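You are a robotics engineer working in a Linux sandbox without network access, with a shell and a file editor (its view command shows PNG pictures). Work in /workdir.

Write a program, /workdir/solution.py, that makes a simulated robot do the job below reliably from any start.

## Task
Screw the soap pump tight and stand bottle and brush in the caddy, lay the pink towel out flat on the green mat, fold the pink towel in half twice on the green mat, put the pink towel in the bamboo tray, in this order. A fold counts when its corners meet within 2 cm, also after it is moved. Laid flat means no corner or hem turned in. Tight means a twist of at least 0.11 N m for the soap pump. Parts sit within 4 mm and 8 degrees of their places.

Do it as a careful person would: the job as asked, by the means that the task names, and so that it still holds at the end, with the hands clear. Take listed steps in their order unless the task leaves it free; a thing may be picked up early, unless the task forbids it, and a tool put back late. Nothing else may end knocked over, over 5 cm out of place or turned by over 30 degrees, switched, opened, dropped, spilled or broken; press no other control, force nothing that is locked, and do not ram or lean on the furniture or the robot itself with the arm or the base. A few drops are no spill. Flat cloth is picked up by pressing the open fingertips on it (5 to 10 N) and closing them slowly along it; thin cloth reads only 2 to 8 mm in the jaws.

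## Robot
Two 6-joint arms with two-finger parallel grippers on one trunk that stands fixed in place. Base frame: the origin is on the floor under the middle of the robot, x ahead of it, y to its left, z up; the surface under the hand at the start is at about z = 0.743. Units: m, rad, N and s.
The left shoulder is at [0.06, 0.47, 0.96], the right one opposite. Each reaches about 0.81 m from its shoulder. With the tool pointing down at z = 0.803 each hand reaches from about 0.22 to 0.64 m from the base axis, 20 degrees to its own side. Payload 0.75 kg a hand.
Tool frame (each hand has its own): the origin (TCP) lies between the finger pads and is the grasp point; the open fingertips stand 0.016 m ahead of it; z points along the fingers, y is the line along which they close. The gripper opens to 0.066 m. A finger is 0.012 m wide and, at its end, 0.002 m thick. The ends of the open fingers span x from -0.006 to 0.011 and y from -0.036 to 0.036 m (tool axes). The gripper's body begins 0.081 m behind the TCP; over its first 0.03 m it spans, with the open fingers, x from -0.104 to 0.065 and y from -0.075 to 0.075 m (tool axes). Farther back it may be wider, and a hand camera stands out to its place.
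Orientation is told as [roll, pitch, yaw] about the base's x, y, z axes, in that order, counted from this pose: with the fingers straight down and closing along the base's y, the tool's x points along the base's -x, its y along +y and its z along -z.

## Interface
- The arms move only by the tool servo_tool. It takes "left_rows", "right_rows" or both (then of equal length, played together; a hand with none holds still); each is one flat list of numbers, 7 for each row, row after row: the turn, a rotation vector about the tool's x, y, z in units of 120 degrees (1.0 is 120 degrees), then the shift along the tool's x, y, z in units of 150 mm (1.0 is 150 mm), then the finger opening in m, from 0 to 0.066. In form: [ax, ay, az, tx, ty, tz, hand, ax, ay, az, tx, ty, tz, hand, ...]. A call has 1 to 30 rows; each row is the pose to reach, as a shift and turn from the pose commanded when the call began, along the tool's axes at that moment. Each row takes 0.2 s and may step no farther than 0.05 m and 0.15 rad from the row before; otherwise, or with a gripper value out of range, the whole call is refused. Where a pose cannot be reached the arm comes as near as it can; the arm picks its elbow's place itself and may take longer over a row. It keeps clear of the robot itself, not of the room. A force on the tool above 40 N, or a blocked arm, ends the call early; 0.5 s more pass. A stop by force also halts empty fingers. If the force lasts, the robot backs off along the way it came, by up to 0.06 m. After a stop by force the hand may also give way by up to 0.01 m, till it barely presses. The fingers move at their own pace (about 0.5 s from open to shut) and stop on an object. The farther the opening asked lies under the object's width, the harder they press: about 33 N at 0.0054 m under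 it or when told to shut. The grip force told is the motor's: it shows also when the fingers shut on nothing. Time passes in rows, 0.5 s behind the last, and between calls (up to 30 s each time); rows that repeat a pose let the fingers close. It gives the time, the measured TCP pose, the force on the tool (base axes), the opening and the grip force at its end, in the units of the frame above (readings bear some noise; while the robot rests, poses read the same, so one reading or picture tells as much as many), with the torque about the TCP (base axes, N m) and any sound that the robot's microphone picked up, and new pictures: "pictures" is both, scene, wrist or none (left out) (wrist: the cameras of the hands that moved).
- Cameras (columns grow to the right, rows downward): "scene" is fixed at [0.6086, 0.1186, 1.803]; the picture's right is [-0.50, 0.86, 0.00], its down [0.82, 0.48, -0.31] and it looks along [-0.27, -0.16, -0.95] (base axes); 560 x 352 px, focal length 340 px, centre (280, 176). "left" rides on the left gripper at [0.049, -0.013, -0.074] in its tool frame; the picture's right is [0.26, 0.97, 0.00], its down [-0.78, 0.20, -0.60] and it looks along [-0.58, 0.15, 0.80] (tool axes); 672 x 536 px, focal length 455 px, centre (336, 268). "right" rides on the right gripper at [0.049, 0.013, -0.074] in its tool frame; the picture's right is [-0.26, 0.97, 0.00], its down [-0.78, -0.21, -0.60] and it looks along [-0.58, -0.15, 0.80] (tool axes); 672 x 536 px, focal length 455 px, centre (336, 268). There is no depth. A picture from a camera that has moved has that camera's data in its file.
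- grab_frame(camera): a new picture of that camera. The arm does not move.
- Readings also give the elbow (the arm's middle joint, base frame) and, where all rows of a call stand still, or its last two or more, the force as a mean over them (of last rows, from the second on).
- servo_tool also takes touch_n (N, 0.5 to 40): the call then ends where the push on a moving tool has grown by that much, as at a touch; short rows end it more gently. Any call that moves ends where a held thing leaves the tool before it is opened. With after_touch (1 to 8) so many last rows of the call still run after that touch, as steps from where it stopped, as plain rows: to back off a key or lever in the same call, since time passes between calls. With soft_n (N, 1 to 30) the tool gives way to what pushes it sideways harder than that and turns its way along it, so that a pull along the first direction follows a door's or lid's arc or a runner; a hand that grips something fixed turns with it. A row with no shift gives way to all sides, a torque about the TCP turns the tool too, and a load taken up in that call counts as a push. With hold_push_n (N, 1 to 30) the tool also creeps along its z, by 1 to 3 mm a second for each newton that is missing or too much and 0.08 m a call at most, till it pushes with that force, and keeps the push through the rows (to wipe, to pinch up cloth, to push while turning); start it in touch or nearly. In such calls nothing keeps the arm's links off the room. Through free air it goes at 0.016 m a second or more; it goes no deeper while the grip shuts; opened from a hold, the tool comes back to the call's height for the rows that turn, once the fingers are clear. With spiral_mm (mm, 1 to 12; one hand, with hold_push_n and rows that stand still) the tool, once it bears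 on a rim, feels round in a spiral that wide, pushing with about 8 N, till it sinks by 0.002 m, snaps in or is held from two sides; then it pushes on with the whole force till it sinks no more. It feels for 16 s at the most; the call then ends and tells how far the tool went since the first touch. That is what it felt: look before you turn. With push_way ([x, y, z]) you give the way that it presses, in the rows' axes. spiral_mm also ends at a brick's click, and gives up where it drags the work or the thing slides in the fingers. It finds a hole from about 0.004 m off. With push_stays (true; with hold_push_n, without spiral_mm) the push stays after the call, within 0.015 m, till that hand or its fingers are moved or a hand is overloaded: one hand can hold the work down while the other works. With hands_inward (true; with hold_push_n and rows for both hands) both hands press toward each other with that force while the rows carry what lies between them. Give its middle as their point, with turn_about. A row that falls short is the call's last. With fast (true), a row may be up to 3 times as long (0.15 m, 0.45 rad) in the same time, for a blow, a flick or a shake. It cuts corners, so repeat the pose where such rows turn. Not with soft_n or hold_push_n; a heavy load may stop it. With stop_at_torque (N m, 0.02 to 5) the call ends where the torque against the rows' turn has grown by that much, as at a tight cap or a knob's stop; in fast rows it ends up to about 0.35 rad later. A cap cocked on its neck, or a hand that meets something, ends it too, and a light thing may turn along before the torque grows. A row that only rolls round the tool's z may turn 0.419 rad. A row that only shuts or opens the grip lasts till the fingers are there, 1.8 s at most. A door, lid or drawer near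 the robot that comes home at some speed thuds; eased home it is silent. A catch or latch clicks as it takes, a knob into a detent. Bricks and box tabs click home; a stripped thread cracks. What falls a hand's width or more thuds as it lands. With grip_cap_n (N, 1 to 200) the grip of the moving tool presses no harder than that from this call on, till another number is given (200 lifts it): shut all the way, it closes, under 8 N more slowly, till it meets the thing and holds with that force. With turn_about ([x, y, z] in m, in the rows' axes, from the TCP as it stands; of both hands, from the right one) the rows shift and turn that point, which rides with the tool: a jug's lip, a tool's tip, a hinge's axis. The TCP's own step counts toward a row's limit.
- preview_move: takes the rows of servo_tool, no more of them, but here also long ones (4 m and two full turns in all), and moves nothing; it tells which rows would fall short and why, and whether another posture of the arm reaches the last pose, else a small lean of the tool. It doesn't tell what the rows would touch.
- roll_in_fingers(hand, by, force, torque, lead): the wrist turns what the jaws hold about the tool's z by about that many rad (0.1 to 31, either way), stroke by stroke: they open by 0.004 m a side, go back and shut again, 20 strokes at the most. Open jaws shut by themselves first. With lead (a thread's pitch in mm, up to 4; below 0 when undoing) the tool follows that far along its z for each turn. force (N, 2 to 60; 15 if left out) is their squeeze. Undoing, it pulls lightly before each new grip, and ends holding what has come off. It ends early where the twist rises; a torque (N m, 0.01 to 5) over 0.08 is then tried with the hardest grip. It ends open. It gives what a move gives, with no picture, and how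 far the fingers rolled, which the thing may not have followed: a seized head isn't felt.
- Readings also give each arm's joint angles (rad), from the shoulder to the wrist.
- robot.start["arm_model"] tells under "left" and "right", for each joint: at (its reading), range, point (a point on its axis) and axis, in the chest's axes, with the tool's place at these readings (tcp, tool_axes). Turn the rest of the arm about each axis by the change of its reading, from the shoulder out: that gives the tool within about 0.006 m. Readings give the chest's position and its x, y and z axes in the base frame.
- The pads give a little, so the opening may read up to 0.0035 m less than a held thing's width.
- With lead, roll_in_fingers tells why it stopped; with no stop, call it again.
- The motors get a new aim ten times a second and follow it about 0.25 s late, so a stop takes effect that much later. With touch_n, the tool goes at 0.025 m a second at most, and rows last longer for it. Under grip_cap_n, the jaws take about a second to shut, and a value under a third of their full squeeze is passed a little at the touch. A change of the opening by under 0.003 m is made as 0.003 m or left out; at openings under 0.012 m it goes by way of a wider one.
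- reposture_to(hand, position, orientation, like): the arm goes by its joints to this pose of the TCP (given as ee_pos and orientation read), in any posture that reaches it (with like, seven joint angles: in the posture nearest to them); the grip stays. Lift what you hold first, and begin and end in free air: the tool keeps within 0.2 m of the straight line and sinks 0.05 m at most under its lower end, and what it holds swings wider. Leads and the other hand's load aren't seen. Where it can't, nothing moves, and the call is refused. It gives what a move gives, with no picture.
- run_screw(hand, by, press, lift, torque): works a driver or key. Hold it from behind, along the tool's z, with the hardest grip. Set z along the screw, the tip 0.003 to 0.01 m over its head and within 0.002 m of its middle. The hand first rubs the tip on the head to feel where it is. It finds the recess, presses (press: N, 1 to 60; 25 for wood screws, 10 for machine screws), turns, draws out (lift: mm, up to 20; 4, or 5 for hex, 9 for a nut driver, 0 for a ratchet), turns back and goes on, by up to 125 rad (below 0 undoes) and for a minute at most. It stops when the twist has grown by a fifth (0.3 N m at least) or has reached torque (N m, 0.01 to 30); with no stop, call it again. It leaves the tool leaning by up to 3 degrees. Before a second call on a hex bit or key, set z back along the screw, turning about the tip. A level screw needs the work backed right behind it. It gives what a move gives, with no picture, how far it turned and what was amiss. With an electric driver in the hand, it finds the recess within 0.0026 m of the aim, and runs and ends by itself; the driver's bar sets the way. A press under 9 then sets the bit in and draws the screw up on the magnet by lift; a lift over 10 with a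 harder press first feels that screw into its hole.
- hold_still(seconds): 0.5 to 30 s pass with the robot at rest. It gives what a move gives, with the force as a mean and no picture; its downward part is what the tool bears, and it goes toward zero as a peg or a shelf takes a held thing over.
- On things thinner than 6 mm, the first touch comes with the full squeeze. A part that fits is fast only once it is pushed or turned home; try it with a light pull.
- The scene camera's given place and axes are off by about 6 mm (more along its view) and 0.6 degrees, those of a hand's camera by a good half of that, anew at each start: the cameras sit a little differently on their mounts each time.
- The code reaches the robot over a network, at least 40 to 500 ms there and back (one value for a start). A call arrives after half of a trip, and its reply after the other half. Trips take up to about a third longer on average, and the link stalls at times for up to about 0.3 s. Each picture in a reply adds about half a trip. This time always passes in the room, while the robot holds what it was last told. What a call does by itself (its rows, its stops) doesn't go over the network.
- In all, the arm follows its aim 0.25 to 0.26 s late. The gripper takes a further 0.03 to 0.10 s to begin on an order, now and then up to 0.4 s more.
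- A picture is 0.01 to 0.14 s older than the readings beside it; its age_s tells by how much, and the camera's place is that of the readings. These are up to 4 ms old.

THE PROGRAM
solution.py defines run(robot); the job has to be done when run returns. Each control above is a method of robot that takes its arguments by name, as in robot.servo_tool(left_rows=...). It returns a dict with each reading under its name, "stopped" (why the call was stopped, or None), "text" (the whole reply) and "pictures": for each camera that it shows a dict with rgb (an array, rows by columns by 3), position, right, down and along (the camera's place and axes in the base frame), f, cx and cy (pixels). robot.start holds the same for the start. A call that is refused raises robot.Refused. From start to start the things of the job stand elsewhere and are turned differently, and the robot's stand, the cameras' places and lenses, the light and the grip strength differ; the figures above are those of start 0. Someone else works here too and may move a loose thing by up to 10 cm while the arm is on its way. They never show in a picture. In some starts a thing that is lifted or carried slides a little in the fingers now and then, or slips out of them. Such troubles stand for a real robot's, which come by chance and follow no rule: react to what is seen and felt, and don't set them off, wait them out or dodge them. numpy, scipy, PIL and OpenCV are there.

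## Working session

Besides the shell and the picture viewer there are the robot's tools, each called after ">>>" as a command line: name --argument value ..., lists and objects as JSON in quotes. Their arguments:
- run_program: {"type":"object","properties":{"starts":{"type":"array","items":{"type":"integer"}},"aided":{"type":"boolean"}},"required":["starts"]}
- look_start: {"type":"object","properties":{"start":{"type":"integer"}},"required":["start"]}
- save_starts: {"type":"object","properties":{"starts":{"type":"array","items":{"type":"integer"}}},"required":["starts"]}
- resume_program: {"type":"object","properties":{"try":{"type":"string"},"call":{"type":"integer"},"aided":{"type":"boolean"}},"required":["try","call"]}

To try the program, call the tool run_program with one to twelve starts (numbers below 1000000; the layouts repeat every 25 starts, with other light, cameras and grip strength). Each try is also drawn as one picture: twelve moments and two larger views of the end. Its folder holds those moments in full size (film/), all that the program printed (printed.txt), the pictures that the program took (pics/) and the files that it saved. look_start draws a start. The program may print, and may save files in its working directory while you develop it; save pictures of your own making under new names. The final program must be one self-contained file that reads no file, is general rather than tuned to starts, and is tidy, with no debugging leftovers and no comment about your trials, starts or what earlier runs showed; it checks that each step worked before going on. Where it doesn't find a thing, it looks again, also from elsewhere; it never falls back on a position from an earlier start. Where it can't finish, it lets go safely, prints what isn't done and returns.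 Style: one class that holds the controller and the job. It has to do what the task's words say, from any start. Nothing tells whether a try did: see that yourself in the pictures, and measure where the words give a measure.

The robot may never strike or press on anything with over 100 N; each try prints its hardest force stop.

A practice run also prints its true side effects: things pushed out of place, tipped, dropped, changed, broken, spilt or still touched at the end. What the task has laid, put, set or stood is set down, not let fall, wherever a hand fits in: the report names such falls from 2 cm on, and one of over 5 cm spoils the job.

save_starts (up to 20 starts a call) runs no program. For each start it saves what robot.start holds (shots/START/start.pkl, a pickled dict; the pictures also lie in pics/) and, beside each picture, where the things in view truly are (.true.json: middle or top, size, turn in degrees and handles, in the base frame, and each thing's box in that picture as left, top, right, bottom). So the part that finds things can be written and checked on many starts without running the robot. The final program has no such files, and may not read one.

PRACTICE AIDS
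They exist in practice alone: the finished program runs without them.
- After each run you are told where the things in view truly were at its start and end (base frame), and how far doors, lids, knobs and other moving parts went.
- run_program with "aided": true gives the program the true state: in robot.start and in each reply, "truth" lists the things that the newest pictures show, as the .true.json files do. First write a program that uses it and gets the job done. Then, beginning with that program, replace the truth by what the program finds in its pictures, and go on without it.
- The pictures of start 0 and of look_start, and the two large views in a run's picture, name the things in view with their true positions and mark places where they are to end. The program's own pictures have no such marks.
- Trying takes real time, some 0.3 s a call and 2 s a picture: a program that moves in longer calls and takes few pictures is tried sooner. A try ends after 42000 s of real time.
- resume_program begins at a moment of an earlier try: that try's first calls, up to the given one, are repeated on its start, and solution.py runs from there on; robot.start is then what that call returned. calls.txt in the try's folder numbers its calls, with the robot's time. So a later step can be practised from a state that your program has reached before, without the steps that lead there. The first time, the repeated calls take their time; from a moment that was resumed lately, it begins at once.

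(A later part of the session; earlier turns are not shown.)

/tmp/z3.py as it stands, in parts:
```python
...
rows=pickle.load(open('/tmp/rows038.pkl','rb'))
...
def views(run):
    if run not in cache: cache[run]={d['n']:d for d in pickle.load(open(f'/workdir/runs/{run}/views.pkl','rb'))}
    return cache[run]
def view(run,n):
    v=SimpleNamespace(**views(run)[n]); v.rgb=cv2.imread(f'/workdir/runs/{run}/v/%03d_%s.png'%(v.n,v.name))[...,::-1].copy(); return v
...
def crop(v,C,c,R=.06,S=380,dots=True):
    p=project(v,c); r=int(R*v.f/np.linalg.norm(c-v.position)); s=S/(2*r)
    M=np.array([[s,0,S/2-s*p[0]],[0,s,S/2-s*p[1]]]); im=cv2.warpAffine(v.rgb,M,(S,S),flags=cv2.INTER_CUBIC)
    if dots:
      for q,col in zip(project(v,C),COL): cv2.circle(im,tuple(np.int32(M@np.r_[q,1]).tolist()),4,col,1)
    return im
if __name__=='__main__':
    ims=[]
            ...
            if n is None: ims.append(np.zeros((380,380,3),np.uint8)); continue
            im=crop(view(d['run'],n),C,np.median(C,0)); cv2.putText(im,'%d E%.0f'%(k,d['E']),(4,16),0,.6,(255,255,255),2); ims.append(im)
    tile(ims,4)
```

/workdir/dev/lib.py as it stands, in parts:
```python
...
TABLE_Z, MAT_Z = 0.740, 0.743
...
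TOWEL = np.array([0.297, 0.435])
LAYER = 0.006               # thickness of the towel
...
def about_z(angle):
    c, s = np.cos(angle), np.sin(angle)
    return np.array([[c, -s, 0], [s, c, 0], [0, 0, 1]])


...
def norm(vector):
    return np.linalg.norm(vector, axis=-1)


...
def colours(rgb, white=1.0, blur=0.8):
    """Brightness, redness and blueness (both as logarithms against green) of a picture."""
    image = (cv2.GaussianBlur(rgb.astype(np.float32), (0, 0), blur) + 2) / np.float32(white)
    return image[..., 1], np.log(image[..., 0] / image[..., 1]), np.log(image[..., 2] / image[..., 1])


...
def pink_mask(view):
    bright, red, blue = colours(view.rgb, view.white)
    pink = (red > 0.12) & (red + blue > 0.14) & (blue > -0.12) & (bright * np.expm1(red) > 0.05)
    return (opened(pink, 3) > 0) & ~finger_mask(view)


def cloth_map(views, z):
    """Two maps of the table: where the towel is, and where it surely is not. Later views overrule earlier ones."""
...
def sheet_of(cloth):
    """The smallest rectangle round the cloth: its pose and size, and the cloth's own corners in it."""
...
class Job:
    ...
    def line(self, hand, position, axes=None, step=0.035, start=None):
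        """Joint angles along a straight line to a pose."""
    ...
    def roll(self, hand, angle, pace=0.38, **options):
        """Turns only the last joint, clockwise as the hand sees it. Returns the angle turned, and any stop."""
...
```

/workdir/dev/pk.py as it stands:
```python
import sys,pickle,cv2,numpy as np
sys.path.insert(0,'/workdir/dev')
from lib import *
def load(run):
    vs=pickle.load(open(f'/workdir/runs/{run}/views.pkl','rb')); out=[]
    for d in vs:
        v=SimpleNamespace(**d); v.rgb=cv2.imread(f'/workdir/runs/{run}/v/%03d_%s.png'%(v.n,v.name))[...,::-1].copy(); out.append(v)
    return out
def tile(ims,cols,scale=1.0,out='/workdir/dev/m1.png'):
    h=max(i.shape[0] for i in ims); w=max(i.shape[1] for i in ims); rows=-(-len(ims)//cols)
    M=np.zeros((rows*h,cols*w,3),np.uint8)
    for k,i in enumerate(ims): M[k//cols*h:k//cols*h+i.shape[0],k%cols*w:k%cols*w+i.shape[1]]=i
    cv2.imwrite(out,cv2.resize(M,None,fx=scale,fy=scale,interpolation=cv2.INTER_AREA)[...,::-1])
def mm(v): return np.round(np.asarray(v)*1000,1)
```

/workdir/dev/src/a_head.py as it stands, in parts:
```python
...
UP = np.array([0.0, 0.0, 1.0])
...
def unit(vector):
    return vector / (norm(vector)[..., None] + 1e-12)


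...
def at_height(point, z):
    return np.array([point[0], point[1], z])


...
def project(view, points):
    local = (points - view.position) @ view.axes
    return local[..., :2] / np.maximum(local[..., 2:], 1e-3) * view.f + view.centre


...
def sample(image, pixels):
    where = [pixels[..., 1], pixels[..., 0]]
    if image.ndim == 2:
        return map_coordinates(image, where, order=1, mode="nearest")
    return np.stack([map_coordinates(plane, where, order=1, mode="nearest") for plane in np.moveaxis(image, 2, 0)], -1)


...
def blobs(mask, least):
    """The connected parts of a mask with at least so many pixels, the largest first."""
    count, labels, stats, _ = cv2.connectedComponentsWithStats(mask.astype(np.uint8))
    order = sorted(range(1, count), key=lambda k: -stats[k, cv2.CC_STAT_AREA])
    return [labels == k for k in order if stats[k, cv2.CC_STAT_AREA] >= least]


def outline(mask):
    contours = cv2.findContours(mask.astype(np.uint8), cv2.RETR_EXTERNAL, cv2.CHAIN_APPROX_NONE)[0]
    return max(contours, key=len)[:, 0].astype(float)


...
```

View /workdir/dev/m1.png

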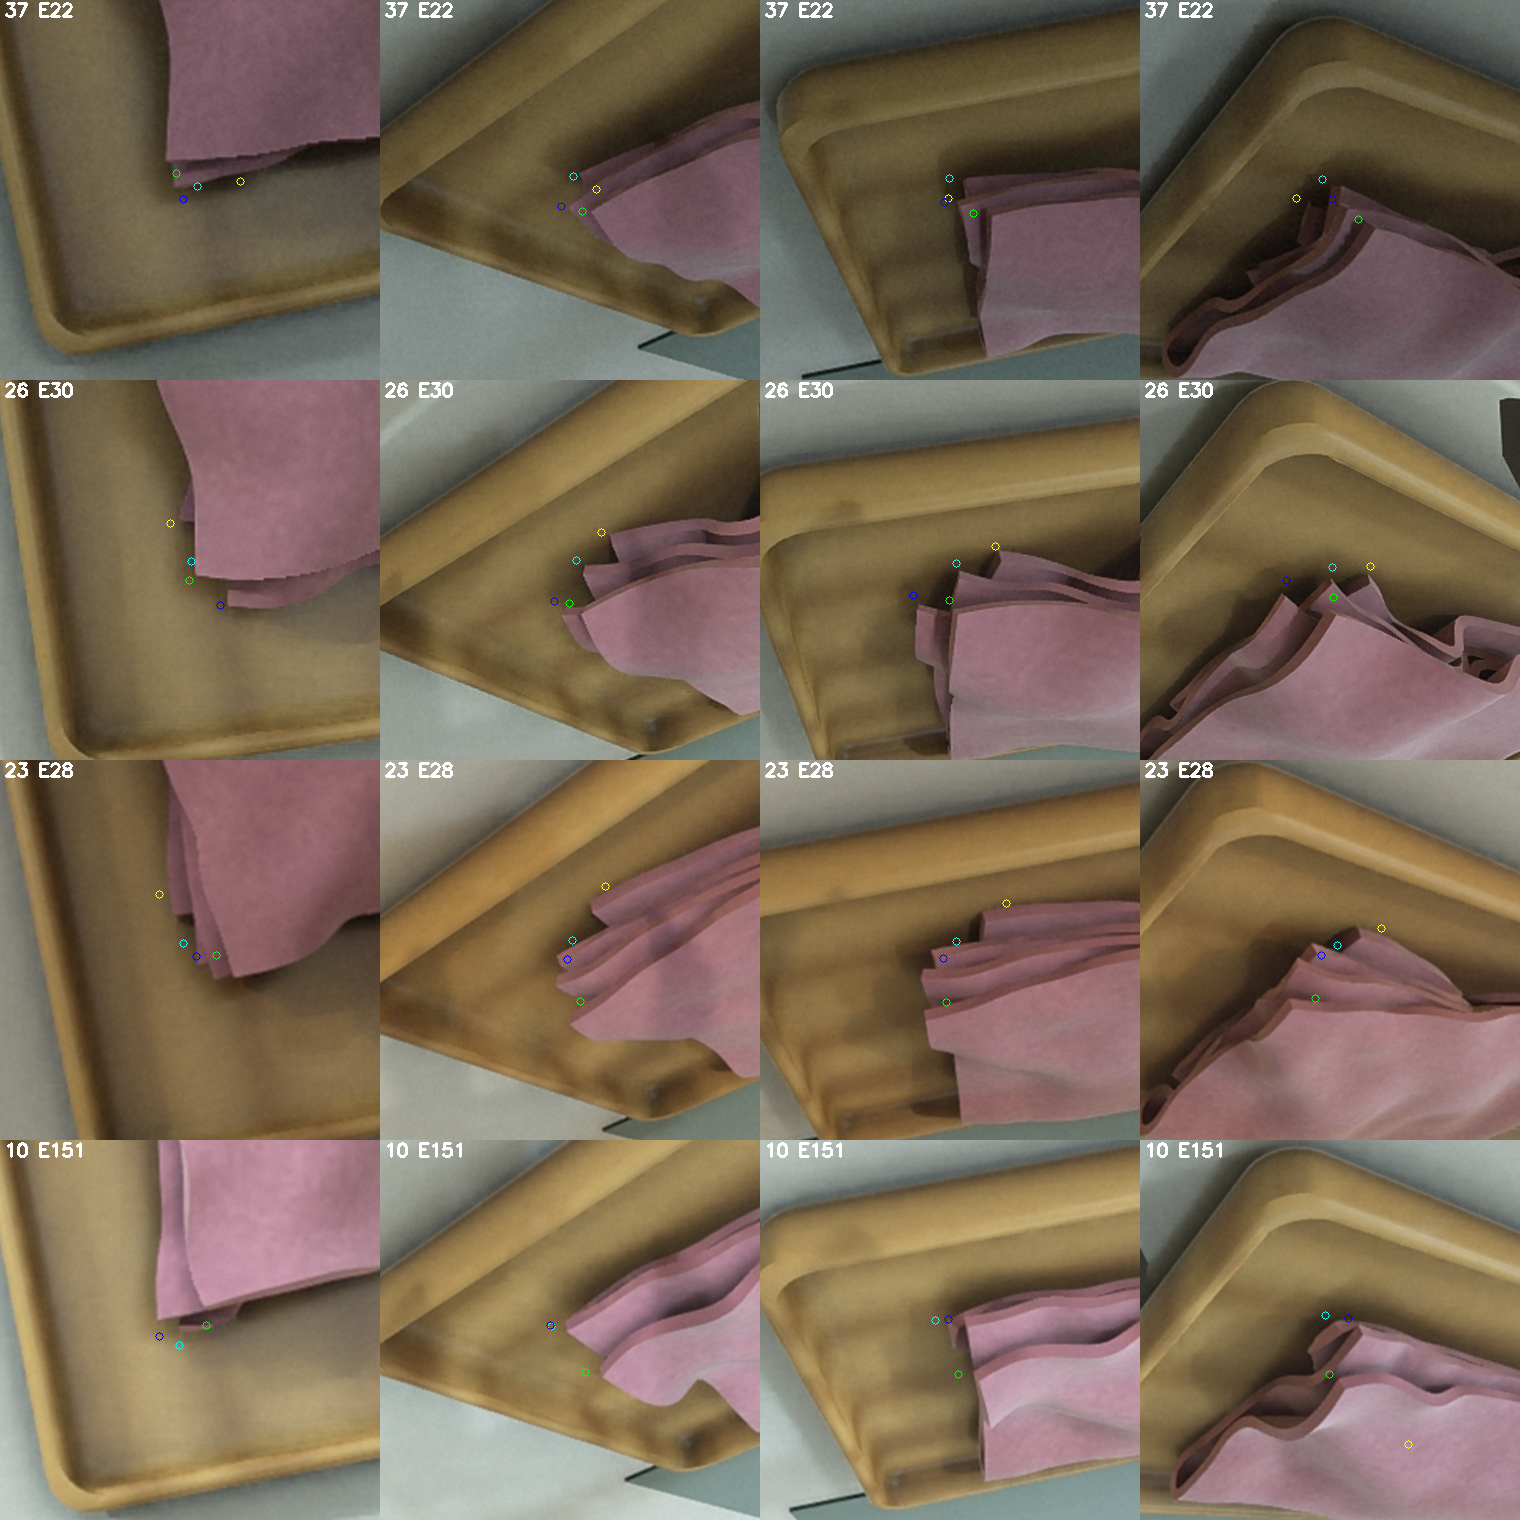

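```bash
cd /workdir/dev && python3 /tmp/z3.py 11,15,35,19
```

```text
(no output)
```

View /workdir/dev/m1.png

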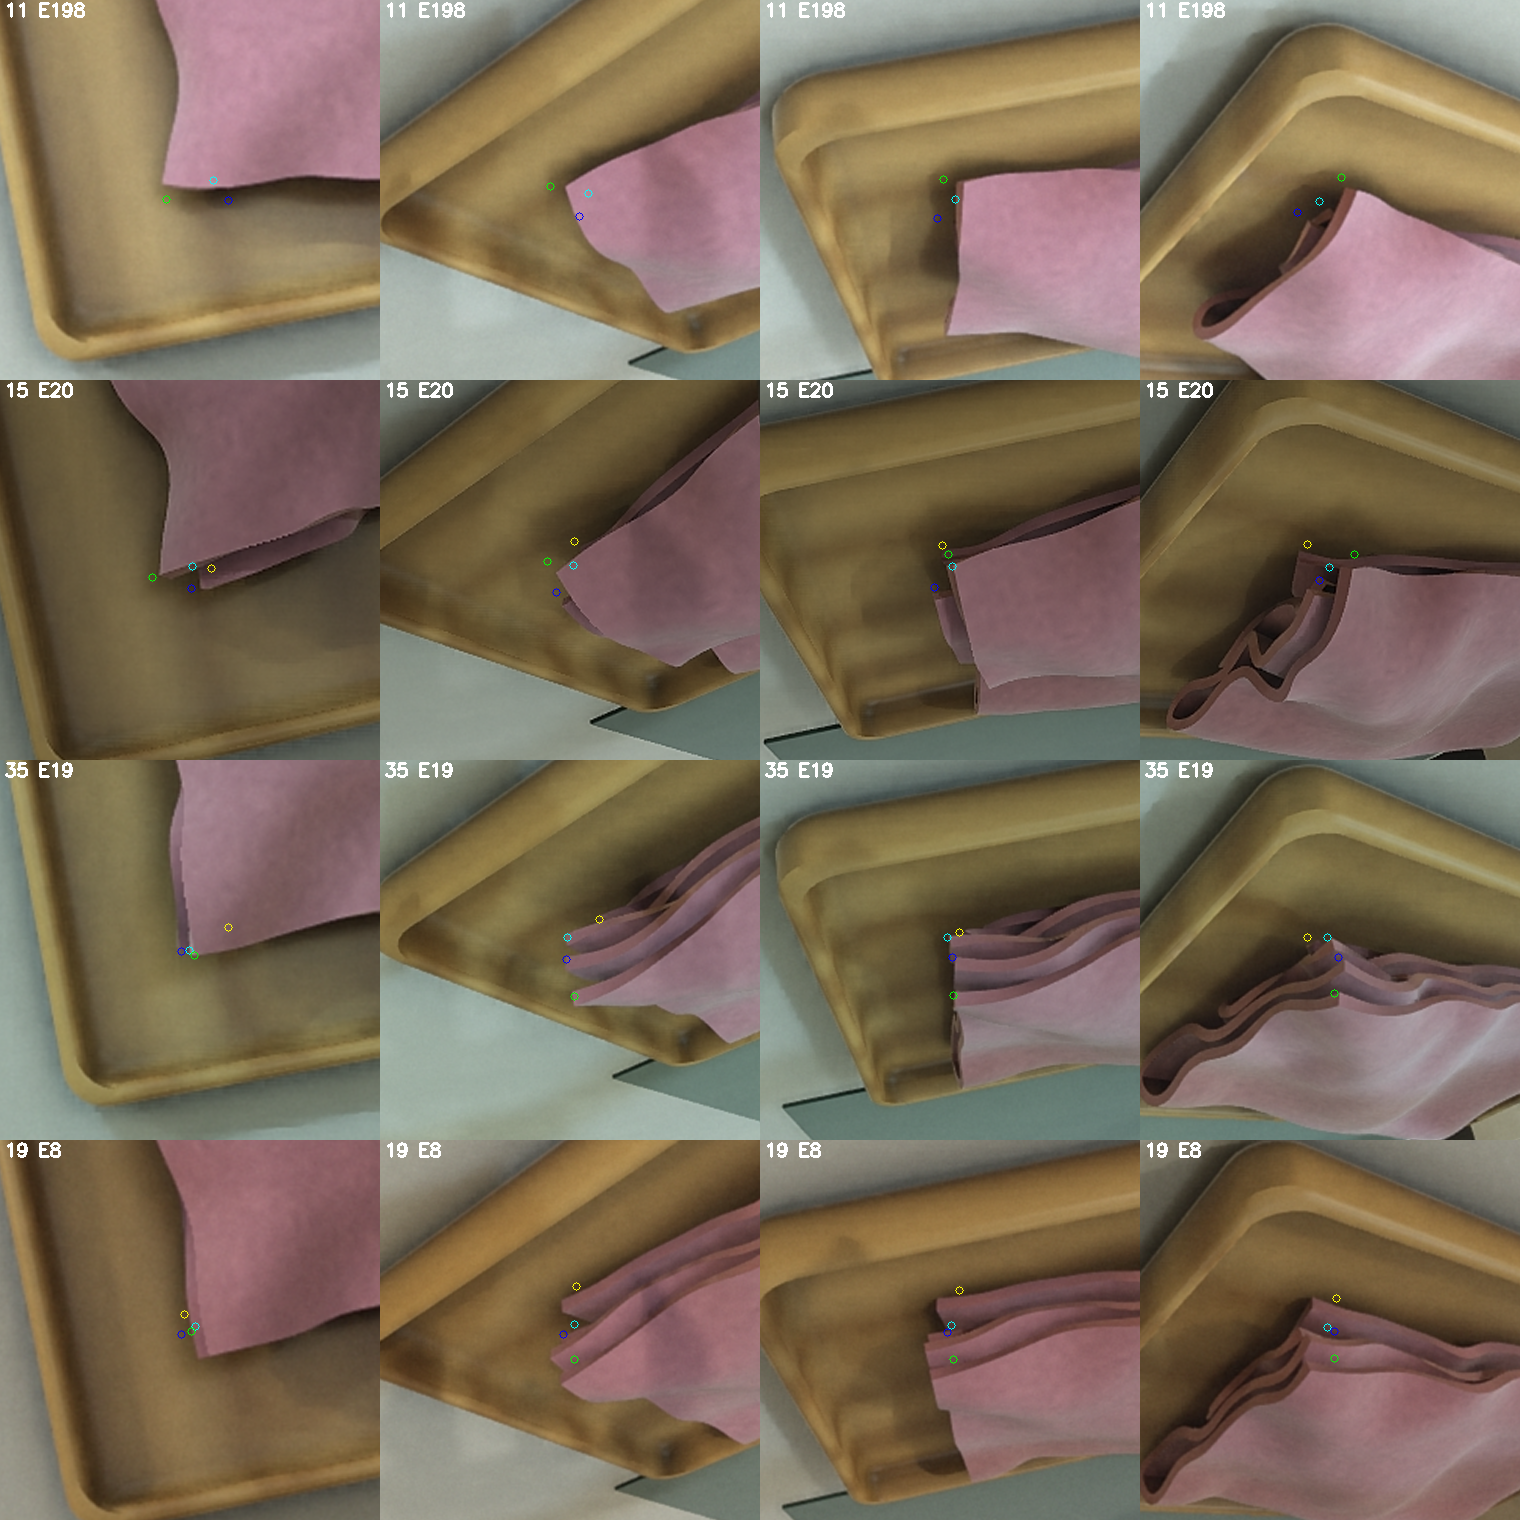

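```bash
cd /workdir/dev && grep -n "def colours" -A14 src/*.py && cat > /tmp/z4.py <<'E'
import sys; sys.path.insert(0,'/tmp')
from z3 import *
ims=[]
for k in map(int,sys.argv[1].split(',')):
    d=rows[k]; C=d['C']['moved']; ns=(d['V'][0]+[None]*4)[:4]
    for n in ns:
        if n is None: ims.append(np.zeros((380,380,3),np.uint8)); continue
        v=view(d['run'],n); b,r,bl=colours(v.rgb,v.white); pm=pink_mask(v)
        g=np.uint8(np.clip((bl+.7)/1.0,0,1)*255); v.rgb=np.dstack([g,g,g]); e=cv2.morphologyEx(pm.astype(np.uint8),cv2.MORPH_GRADIENT,np.ones((2,2),np.uint8))>0; v.rgb[e]=(255,0,0)
        im=crop(v,C,np.median(C,0)); cv2.putText(im,'%d E%.0f'%(k,d['E']),(4,16),0,.6,(255,255,255),2); ims.append(im)
tile(ims,4)
E
python3 /tmp/z4.py 37,26,15,35; cat > /tmp/z5.py <<'E'
import sys; sys.path.insert(0,'/tmp')
from z3 import *
for k,d in sorted(enumerate(rows),key=lambda x:x[1]['E']):
    last=d['V'][0][-1]; V=views(d['run']); ns=[n for n in sorted(V) if n>last and V[n]['name']=='scene']
    if not ns: continue
    s=sheet_of(cloth_map([view(d['run'],ns[0])],MAT_Z+LAYER*5/4)[0])
    sp=lambda key:1000*np.linalg.norm(d['C'][key][:,None]-d['C'][key],axis=2).max()
    print(k,'%.0f'%d['E'],mm(s.size),'%.3f'%(s.area/TOWEL.prod()),'3d: lifted %.0f hang %.0f over %.0f'%(sp('lifted'),sp('hanging'),sp('over')))
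E
python3 /tmp/z5.py
```

```text
src/a_head.py:219:def colours(rgb, white=1.0, blur=0.8):
src/a_head.py-220-    """Brightness, redness and blueness (both as logarithms against green) of a picture."""
src/a_head.py-221-    image = (cv2.GaussianBlur(rgb.astype(np.float32), (0, 0), blur) + 2) / np.float32(white)
src/a_head.py-222-    return image[..., 1], np.log(image[..., 0] / image[..., 1]), np.log(image[..., 2] / image[..., 1])
src/a_head.py-223-
src/a_head.py-224-
src/a_head.py-225-def opened(mask, size):
src/a_head.py-226-    return cv2.morphologyEx(mask.astype(np.uint8), cv2.MORPH_OPEN, np.ones((size, size), np.uint8))
src/a_head.py-227-
src/a_head.py-228-
src/a_head.py-229-def blobs(mask, least):
src/a_head.py-230-    """The connected parts of a mask with at least so many pixels, the largest first."""
src/a_head.py-231-    count, labels, stats, _ = cv2.connectedComponentsWithStats(mask.astype(np.uint8))
src/a_head.py-232-    order = sorted(range(1, count), key=lambda k: -stats[k, cv2.CC_STAT_AREA])
src/a_head.py-233-    return [labels == k for k in order if stats[k, cv2.CC_STAT_AREA] >= least]
47 6 [219.5 163.8] 0.258 3d: lifted 30 hang 30 over 30
32 7 [218.8 165.9] 0.260 3d: lifted 38 hang 39 over 45
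19 8 [219.4 162.9] 0.259 3d: lifted 40 hang 40 over 40
21 8 [219.7 161.5] 0.258 3d: lifted 40 hang 39 over 39
13 9 [212.7 174.9] 0.250 3d: lifted 25 hang 25 over 25
40 9 [216.2 161. ] 0.250 3d: lifted 37 hang 36 over 36
20 9 [216.5 167.1] 0.260 3d: lifted 26 hang 26 over 26
9 10 [220.2 167.7] 0.264 3d: lifted 37 hang 36 over 37
43 10 [220.2 157.6] 0.253 3d: lifted 43 hang 44 over 47
27 10 [212.8 169.5] 0.251 3d: lifted 33 hang 33 over 34
49 10 [222.  168.4] 0.266 3d: lifted 35 hang 35 over 38
18 10 [223.3 160.4] 0.264 3d: lifted 27 hang 29 over 29
24 10 [220.9 155.7] 0.253 3d: lifted 27 hang 27 over 28
41 10 [218.5 165.3] 0.258 3d: lifted 25 hang 26 over 34
25 11 [213.1 163.6] 0.243 3d: lifted 38 hang 38 over 41
5 12 [208.5 173.4] 0.226 3d: lifted 24 hang 25 over 28
39 12 [213.3 167.7] 0.256 3d: lifted 17 hang 19 over 25
34 13 [220.2 163.6] 0.255 3d: lifted 24 hang 24 over 25
22 13 [214.5 167.5] 0.251 3d: lifted 23 hang 20 over 21
16 14 [213.2 168. ] 0.247 3d: lifted 27 hang 27 over 25
50 14 [223.7 158.5] 0.254 3d: lifted 22 hang 23 over 23
12 14 [216.6 172.2] 0.264 3d: lifted 20 hang 19 over 20
48 14 [218.4 164.2] 0.251 3d: lifted 35 hang 36 over 42
36 15 [218.2 163.6] 0.251 3d: lifted 31 hang 32 over 43
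28 15 [217.5 168.7] 0.261 3d: lifted 24 hang 26 over 26
14 15 [210.8 172.2] 0.243 3d: lifted 51 hang 59 over 64
44 16 [232.3 159.6] 0.262 3d: lifted 35 hang 30 over 35
1 16 [215.2 162.5] 0.234 3d: lifted 39 hang 40 over 43
2 17 [224.9 162.8] 0.250 3d: lifted 33 hang 33 over 34
0 17 [225.4 161.7] 0.257 3d: lifted 28 hang 35 over 47
17 17 [224.2 159.6] 0.262 3d: lifted 18 hang 18 over 17
4 18 [221.7 160. ] 0.254 3d: lifted 21 hang 22 over 23
35 19 [221.  159.2] 0.254 3d: lifted 35 hang 37 over 38
38 19 [213.2 162.4] 0.237 3d: lifted 34 hang 35 over 46
42 19 [220.7 160.1] 0.256 3d: lifted 29 hang 29 over 41
29 19 [208.4 167.5] 0.234 3d: lifted 53 hang 53 over 57
8 19 [223.8 163.8] 0.265 3d: lifted 22 hang 24 over 27
51 19 [221.1 157.2] 0.256 3d: lifted 55 hang 58 over 60
46 19 [220.2 161.6] 0.259 3d: lifted 25 hang 25 over 28
15 20 [221.8 169.5] 0.258 3d: lifted 19 hang 19 over 20
52 21 [217.5 165.8] 0.251 3d: lifted 43 hang 43 over 61
37 22 [216.1 159.6] 0.248 3d: lifted 27 hang 27 over 28
30 22 [214.3 167.8] 0.256 3d: lifted 45 hang 45 over 46
45 23 [219.2 165. ] 0.242 3d: lifted 37 hang 41 over 44
33 24 [223.4 159.7] 0.232 3d: lifted 23 hang 22 over 24
23 28 [214.8 163.7] 0.253 3d: lifted 45 hang 45 over 49
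7 28 [208.1 175.7] 0.252 3d: lifted 35 hang 36 over 45
26 30 [221.9 166. ] 0.265 3d: lifted 29 hang 35 over 33
6 33 [207.3 171. ] 0.249 3d: lifted 43 hang 42 over 46
3 137 [240.  164.3] 0.265 3d: lifted 34 hang 35 over 139
10 151 [248.8 154.4] 0.270 3d: lifted 47 hang 112 over 152
11 198 [266.2 179.6] 0.287 3d: lifted 23 hang 22 over 192
31 348 [163.7 427.7] 0.370 3d: lifted 51 hang 51 over 361
```

View /workdir/dev/m1.png

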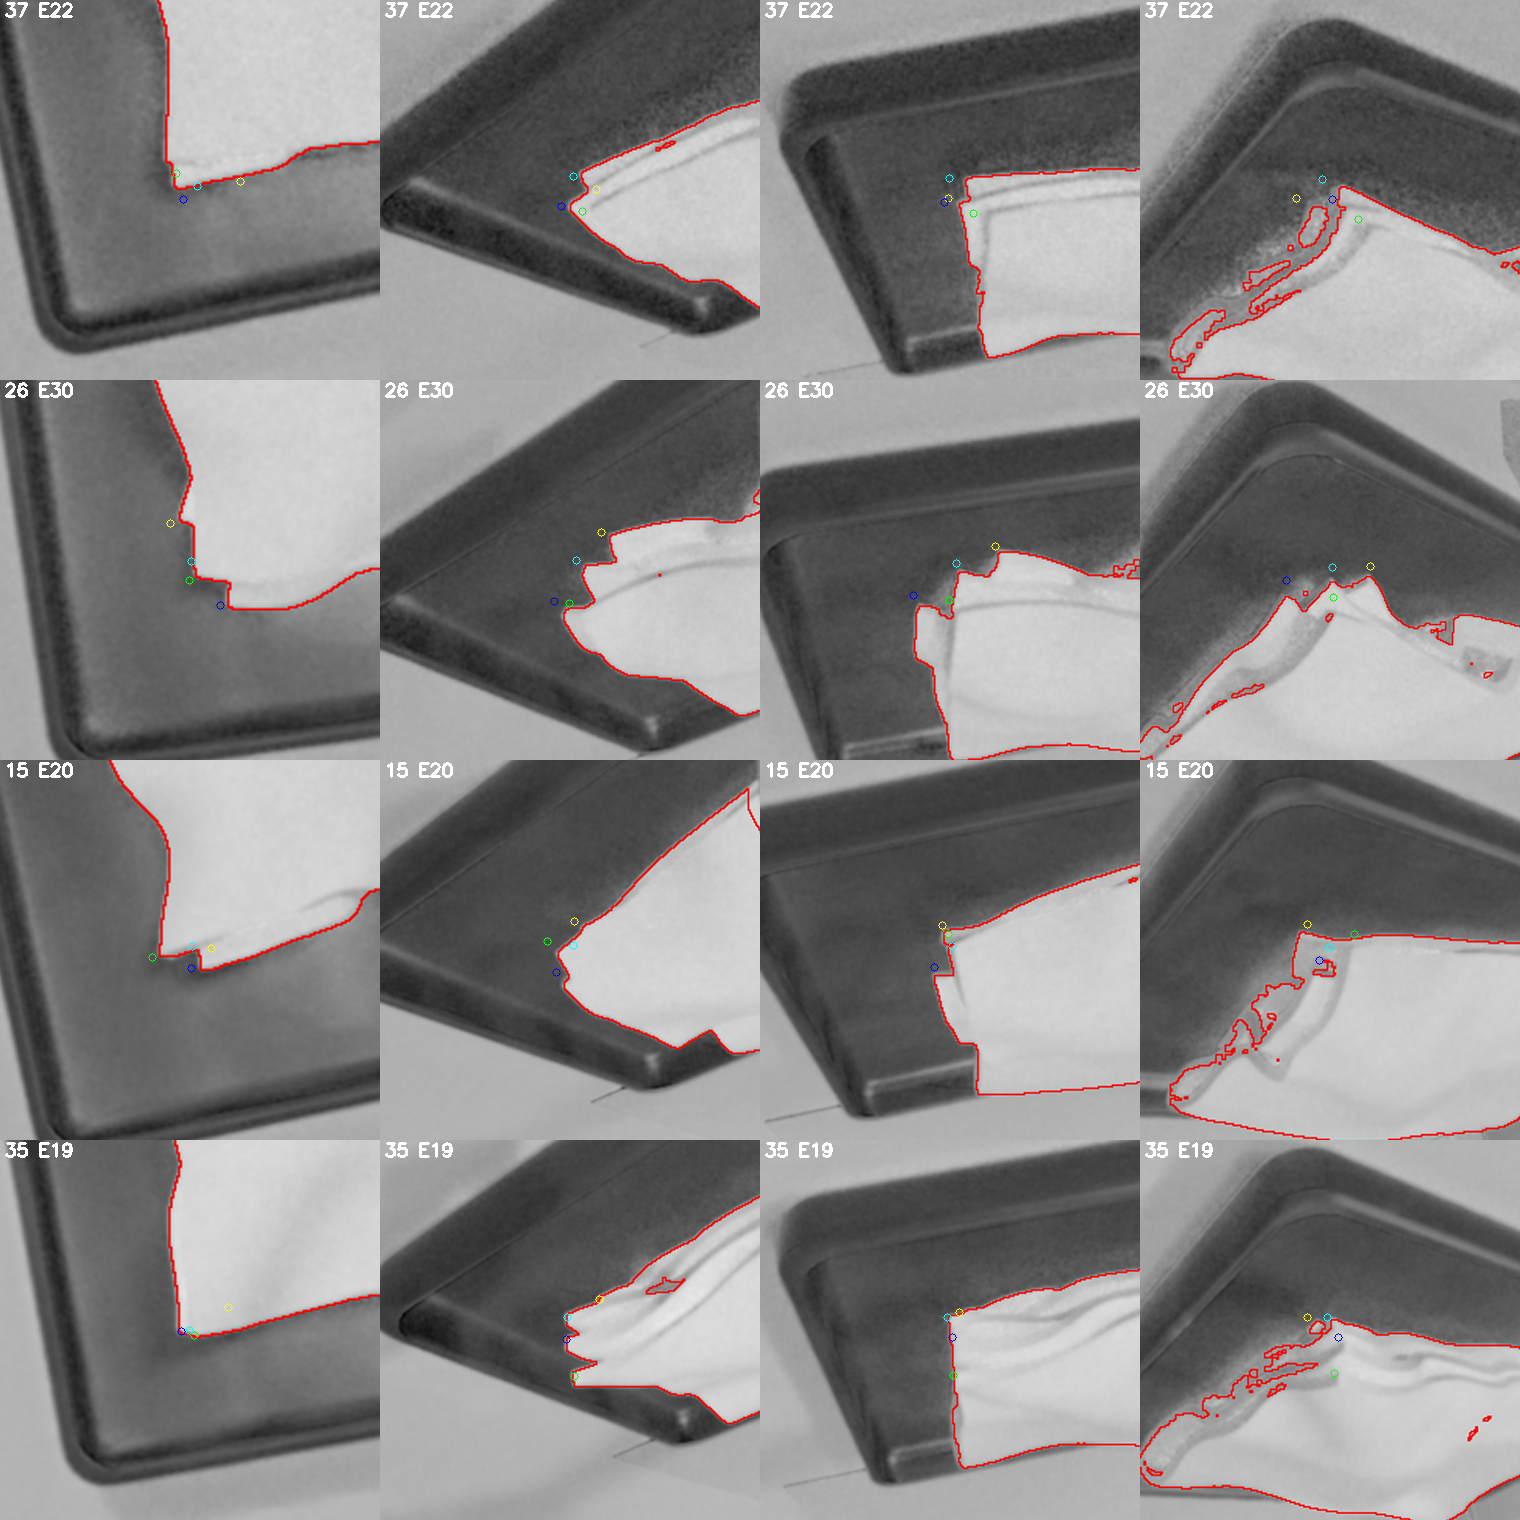

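```bash
cd /workdir/dev && cat > /tmp/z6.py <<'E'
import sys; sys.path.insert(0,'/tmp')
from z3 import *
np.set_printoptions(precision=1,suppress=True,linewidth=200)
B=[];E=[];O=[]
for d in rows:
    if d['E']>60: continue
    yaw=d['V'][2]; F=about_z(yaw)[:2,:2]
    e=(d['C']['moved'][:,:2]@F)*[1,-1]*1000    # a: outward along the long side, b: outward along the short side
    b=d['C']['before'][:,:2][:,::-1]*-1000
    B.append(b-b.mean(0)); E.append(e-e.mean(0)); O.append(d['opt'])
B,E,O=map(np.array,(B,E,O))
for name,X in(('before',B),('after',E),('change',E-B)):
    print(name,'mean',X.mean(0).round(1).tolist(),'sd',X.std(0).round(1).tolist())
for k,n in enumerate(['depth','high','drag','firm']):
    for v in np.unique(O[:,k]):
        s=O[:,k]==v; X=(E-B)[s]; print(n,v,s.sum(),'mean',X.mean(0).round(1).tolist(),'sd',X.std(0).round(1).tolist(),'rms %.1f'%np.sqrt((X**2).mean()))
mx=lambda C:np.linalg.norm(C[...,:,None,:]-C[...,None,:,:],axis=-1).max((-1,-2))
print('corr',[[np.corrcoef(B[:,i,k],E[:,i,k])[0,1].round(2).item() for k in(0,1)] for i in range(4)])
print('now',np.mean(mx(E)<20),'unbiased',np.mean(mx(E-E.mean(0))<20),np.median(mx(E)),np.median(mx(E-E.mean(0))))
for e in E[np.argsort(mx(E))]:
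    if mx(e)>16: print('%.0f'%mx(e),np.int32(e.round()).tolist())
E
python3 /tmp/z6.py
```

```text
before mean [[-0.9, 0.0], [-1.0, 1.2], [5.2, -0.7], [-3.2, -0.5]] sd [[2.9, 4.2], [2.7, 2.8], [3.2, 2.8], [2.2, 3.4]]
after mean [[-1.6, -0.9], [-0.4, 0.5], [4.1, -0.4], [-2.1, 0.8]] sd [[5.6, 6.3], [2.4, 3.5], [3.5, 3.7], [4.1, 5.9]]
change mean [[-0.6, -0.9], [0.6, -0.7], [-1.1, 0.3], [1.1, 1.3]] sd [[5.3, 5.6], [2.2, 2.5], [2.9, 3.0], [3.9, 4.0]]
depth 0.031 21 mean [[0.8, -1.4], [0.6, -0.9], [-1.1, 1.3], [-0.3, 1.0]] sd [[3.6, 4.3], [2.5, 1.9], [2.6, 2.8], [3.8, 3.4]] rms 3.3
depth 0.039 28 mean [[-1.7, -0.5], [0.7, -0.5], [-1.1, -0.5], [2.1, 1.5]] sd [[6.0, 6.3], [1.9, 2.9], [3.1, 2.9], [3.6, 4.5]] rms 4.3
high 0.004 25 mean [[-2.1, 0.7], [0.0, -0.4], [-0.1, -0.4], [2.1, 0.1]] sd [[5.7, 5.6], [2.4, 2.4], [2.4, 3.0], [4.2, 4.1]] rms 4.1
high 0.016 24 mean [[0.9, -2.5], [1.3, -1.0], [-2.2, 1.0], [-0.0, 2.5]] sd [[4.3, 5.0], [1.8, 2.6], [3.0, 2.8], [3.1, 3.6]] rms 3.8
drag 0.0 24 mean [[-0.2, -1.4], [-0.2, -0.3], [-0.8, 0.1], [1.2, 1.6]] sd [[4.3, 5.2], [2.2, 2.6], [2.9, 2.4], [3.7, 4.5]] rms 3.7
drag 0.012 25 mean [[-1.1, -0.4], [1.4, -1.1], [-1.3, 0.5], [1.0, 1.0]] sd [[6.1, 5.8], [1.9, 2.3], [2.9, 3.4], [4.0, 3.6]] rms 4.1
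firm 0.4 22 mean [[-0.2, -2.0], [0.5, 0.1], [-1.1, 1.0], [0.8, 0.9]] sd [[4.7, 4.6], [2.2, 2.2], [2.7, 2.9], [3.7, 4.0]] rms 3.7
firm 1.0 27 mean [[-1.0, -0.0], [0.7, -1.3], [-1.0, -0.3], [1.3, 1.6]] sd [[5.7, 6.1], [2.2, 2.6], [3.1, 2.9], [3.9, 4.0]] rms 4.2
corr [[0.35, 0.5], [0.63, 0.7], [0.63, 0.61], [0.36, 0.76]]
now 0.7959183673469388 unbiased 0.8163265306122449 15.132745950421624 14.576285623056759
16 [[-7, 7], [-1, -1], [7, -1], [2, -6]]
17 [[-7, 1], [-5, -4], [9, -4], [2, 6]]
17 [[-2, -2], [-2, 1], [8, 6], [-4, -5]]
17 [[-3, -9], [-4, 0], [9, 0], [-1, 8]]
18 [[3, -9], [-3, 2], [6, 0], [-7, 7]]
19 [[-4, -12], [1, 3], [1, 6], [3, 3]]
19 [[3, 7], [-2, 6], [7, -5], [-7, -9]]
19 [[-10, 6], [3, 1], [7, -1], [0, -7]]
19 [[1, 7], [1, 4], [-1, 0], [-1, -11]]
19 [[-4, -2], [3, -1], [6, -6], [-6, 9]]
19 [[0, 1], [-4, 9], [4, 0], [1, -10]]
19 [[3, -12], [-1, 7], [3, 2], [-6, 3]]
20 [[-1, -9], [-2, -2], [5, 0], [-1, 11]]
21 [[1, -2], [3, 5], [6, 5], [-10, -9]]
22 [[1, -14], [0, 0], [3, 6], [-5, 7]]
22 [[-10, 6], [-1, -1], [10, -2], [2, -3]]
23 [[9, -3], [1, 1], [3, 5], [-14, -4]]
24 [[2, -11], [-2, -5], [7, 4], [-7, 11]]
28 [[-16, 6], [2, 2], [6, -1], [8, -6]]
28 [[-5, 16], [-5, -3], [8, -9], [1, -4]]
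30 [[-14, 5], [-2, 0], [13, -7], [3, 2]]
33 [[-17, 15], [6, -3], [5, -5], [5, -8]]
```

```bash
cd /workdir/dev && grep -n "^def outline" -A8 src/*.py; grep -n "^def rays" -A8 src/*.py; grep -n "^def sample" -A8 src/*.py; sed -n 1,60p src/a_head.py; cat > /tmp/z7.py <<'E'
import sys; sys.path.insert(0,'/tmp')
from z3 import *
from scipy.ndimage import maximum_filter1d
def vertices(view,centre,ways,turning=.9,reach=6):
    steps=np.arange(-.06,.06,.0005)
    grid=centre+steps[:,None,None]*ways[1]+steps[:,None]*ways[0]
    m=sample(pink_mask(view).astype(np.float32),project(view,grid))
    m=cv2.GaussianBlur(m,(0,0),1)>.5
    rim=outline(binary_fill_holes(blobs(m,500)[0])).astype(float)
    a,b=unit(rim-np.roll(rim,reach,0)),unit(np.roll(rim,-reach,0)-rim)
    bend=np.arctan2(a[:,1]*b[:,0]-a[:,0]*b[:,1],(a*b).sum(1))
    sharp=(bend>turning)&(bend==maximum_filter1d(bend,9,mode='wrap'))
    return steps[0]+.0005*rim[sharp],unit(a-b)[sharp],bend[sharp],m
if __name__=='__main__':
  ims=[]
  for k in map(int,sys.argv[1].split(',')):
    d=rows[k]; C=d['C']['moved']; outer=np.array(d['V'][4])/1000; F=about_z(d['V'][2])
    for j,n in enumerate(d['V'][0][:3]):
        v=view(d['run'],n)
        if j==0: ways=np.array([F[:,0],-F[:,1]]); c=outer
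        else:
            c=at_height(outer,.754); ways=np.array([np.cross(unit(at_height(c-v.position,0)),UP),-UP])
        P,N,Bn,m=vertices(v,c,ways)
        steps=np.arange(-.06,.06,.0004); grid=c+steps[:,None,None]*ways[1]+steps[:,None]*ways[0]; px=project(v,grid).astype(np.float32)
        im=cv2.remap(v.rgb,px[...,0],px[...,1],cv2.INTER_CUBIC)
        for p,nn,b in zip(P,N,Bn):
            q=(p+.06)/.0004; cv2.line(im,tuple(np.int32(q).tolist()),tuple(np.int32(q+nn*b*10).tolist()),(0,255,0),1)
        cv2.putText(im,'%d E%.0f'%(k,d['E']),(4,16),0,.6,(255,255,255),2); ims.append(im)
  tile(ims,6)
E
python3 /tmp/z7.py 37,26,23,15,35,19,6,7,33,30
```

```text
src/a_head.py:236:def outline(mask):
src/a_head.py-237-    contours = cv2.findContours(mask.astype(np.uint8), cv2.RETR_EXTERNAL, cv2.CHAIN_APPROX_NONE)[0]
src/a_head.py-238-    return max(contours, key=len)[:, 0].astype(float)
src/a_head.py-239-
src/a_head.py-240-
src/a_head.py-241-def peak_places(profiles):
src/a_head.py-242-    """For each row, where its highest value lies, to a fraction of a sample."""
src/a_head.py-243-    best = np.clip(np.argmax(profiles, 1), 1, profiles.shape[1] - 2)
src/a_head.py-244-    before, top, after = (profiles[np.arange(len(best)), best + k] for k in (-1, 0, 1))
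src/a_head.py:192:def rays(view, pixels):
src/a_head.py-193-    flat = (np.asarray(pixels, float) - view.centre) / view.f
src/a_head.py-194-    return np.concatenate([flat, np.ones(flat.shape[:-1] + (1,))], -1) @ view.axes.T
src/a_head.py-195-
src/a_head.py-196-
src/a_head.py-197-def on_plane(view, pixels, z):
src/a_head.py-198-    ray = rays(view, pixels)
src/a_head.py-199-    return view.position + ray * ((z - view.position[2]) / np.minimum(ray[..., 2:], -1e-3))
src/a_head.py-200-
src/a_head.py:208:def sample(image, pixels):
src/a_head.py-209-    where = [pixels[..., 1], pixels[..., 0]]
src/a_head.py-210-    if image.ndim == 2:
src/a_head.py-211-        return map_coordinates(image, where, order=1, mode="nearest")
src/a_head.py-212-    return np.stack([map_coordinates(plane, where, order=1, mode="nearest") for plane in np.moveaxis(image, 2, 0)], -1)
src/a_head.py-213-
src/a_head.py-214-
src/a_head.py-215-def within(image, pixels, border=2):
src/a_head.py-216-    return np.all((pixels >= border) & (pixels <= np.array(image.shape[1::-1]) - 1 - border), axis=-1)
"""Screws the pump on the soap bottle, fills the caddy, then spreads, folds and stows the towel."""
from contextlib import suppress
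from itertools import combinations
from types import SimpleNamespace

import cv2
import numpy as np
from scipy.ndimage import (binary_dilation, binary_fill_holes, gaussian_filter, gaussian_filter1d,
                           gaussian_gradient_magnitude, map_coordinates)
from scipy.optimize import least_squares
from scipy.spatial.transform import Rotation

STEPS = ("screw the soap pump tight", "stand the bottle in the caddy", "stand the brush in the caddy",
         "lay the towel out flat", "fold the towel twice", "put the towel in the tray")
HANDS = ("left", "right")
SIDE = {"left": 1.0, "right": -1.0}
UP = np.array([0.0, 0.0, 1.0])
DOWNWARD = np.diag([-1.0, 1.0, -1.0])
OPEN = 0.066
TIP = 0.0165                # fingertips ahead of the TCP
PAD_X = 0.0025              # middle of the pads along the tool's x
TABLE_Z, MAT_Z = 0.740, 0.743
MAT_HALF = np.array([0.185, 0.26])
TRAY_HALF = np.array([0.145, 0.105])
TOWEL = np.array([0.297, 0.435])
LAYER = 0.006               # thickness of the towel
CORNERS_MEET = 0.018        # the 2 cm that are allowed, less the cameras' error
INSET = 0.018               # of a grip from the corner of the towel
FINGERTIP = np.array([0.0035, 0.0, TIP])
TIGHT = 0.21                # N m on the wrist: the twist that is asked for, and the joint's own friction
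PRESS = 0.005               # aiming this far under a surface presses it with about 7 N
SAFE_Z = 0.94               # above everything on the table
PLATFORM_X, PLATFORM_Z = 0.175, 0.84
BASE_RADIUS = 0.1           # kept free round each shoulder
CELL = 0.002                # of the map of the table
GRID = np.stack(np.meshgrid(np.arange(0.17, 0.87, CELL), np.arange(-0.64, 0.46, CELL), 0.0, indexing="ij"), -1)[:, :, 0]

# Straight edges of a finger as the hand's camera sees them (tool axes, y counted from the pad).
FINGER_EDGES = np.array([[[-1.25, 0.0, 16.5], [-21.7, 5.67, -40.0]],
                         [[-1.25, 0.0, 16.5], [2.8, 0.0, 16.7]],
                         [[8.42, 2.24, 16.9], [16.0, 17.8, -20.0]]]) / 1000
# Joint angles from which a hand's camera sees several edges of the mat.
SURVEY_POSTURES = np.array([[1.0, -0.3, 2.3, 0.0, 0.5, 2.0], [0.3, 0.6, 0.8, 0.9, 1.6, 1.5],
                            [1.1, -0.3, 2.3, -0.8, 1.0, 0.0], [0.0, 0.5, 1.4, 0.6, 1.9, -1.1],
                            [0.1, -0.7, 2.5, 0.5, 0.7, -2.6]])
PARK_POSTURE = np.array([-0.5, -0.45, 1.95, 0.0, 1.55, 0.0])
# Spots on the mat that suit the arms' reach: for the bottle, for whatever lies, and for small things that stand.
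BOTTLE_SPOT, LYING_SPOT, STANDING_SPOT = np.array([[0.31, 0.03, MAT_Z], [0.35, 0.175, MAT_Z], [0.45, 0.11, MAT_Z]])


# ---------------------------------------------------------------- geometry

def turn(vector):
    return cv2.Rodrigues(np.asarray(vector, float))[0]


def turn_of(matrix):
    return Rotation.from_matrix(matrix).as_rotvec()
```

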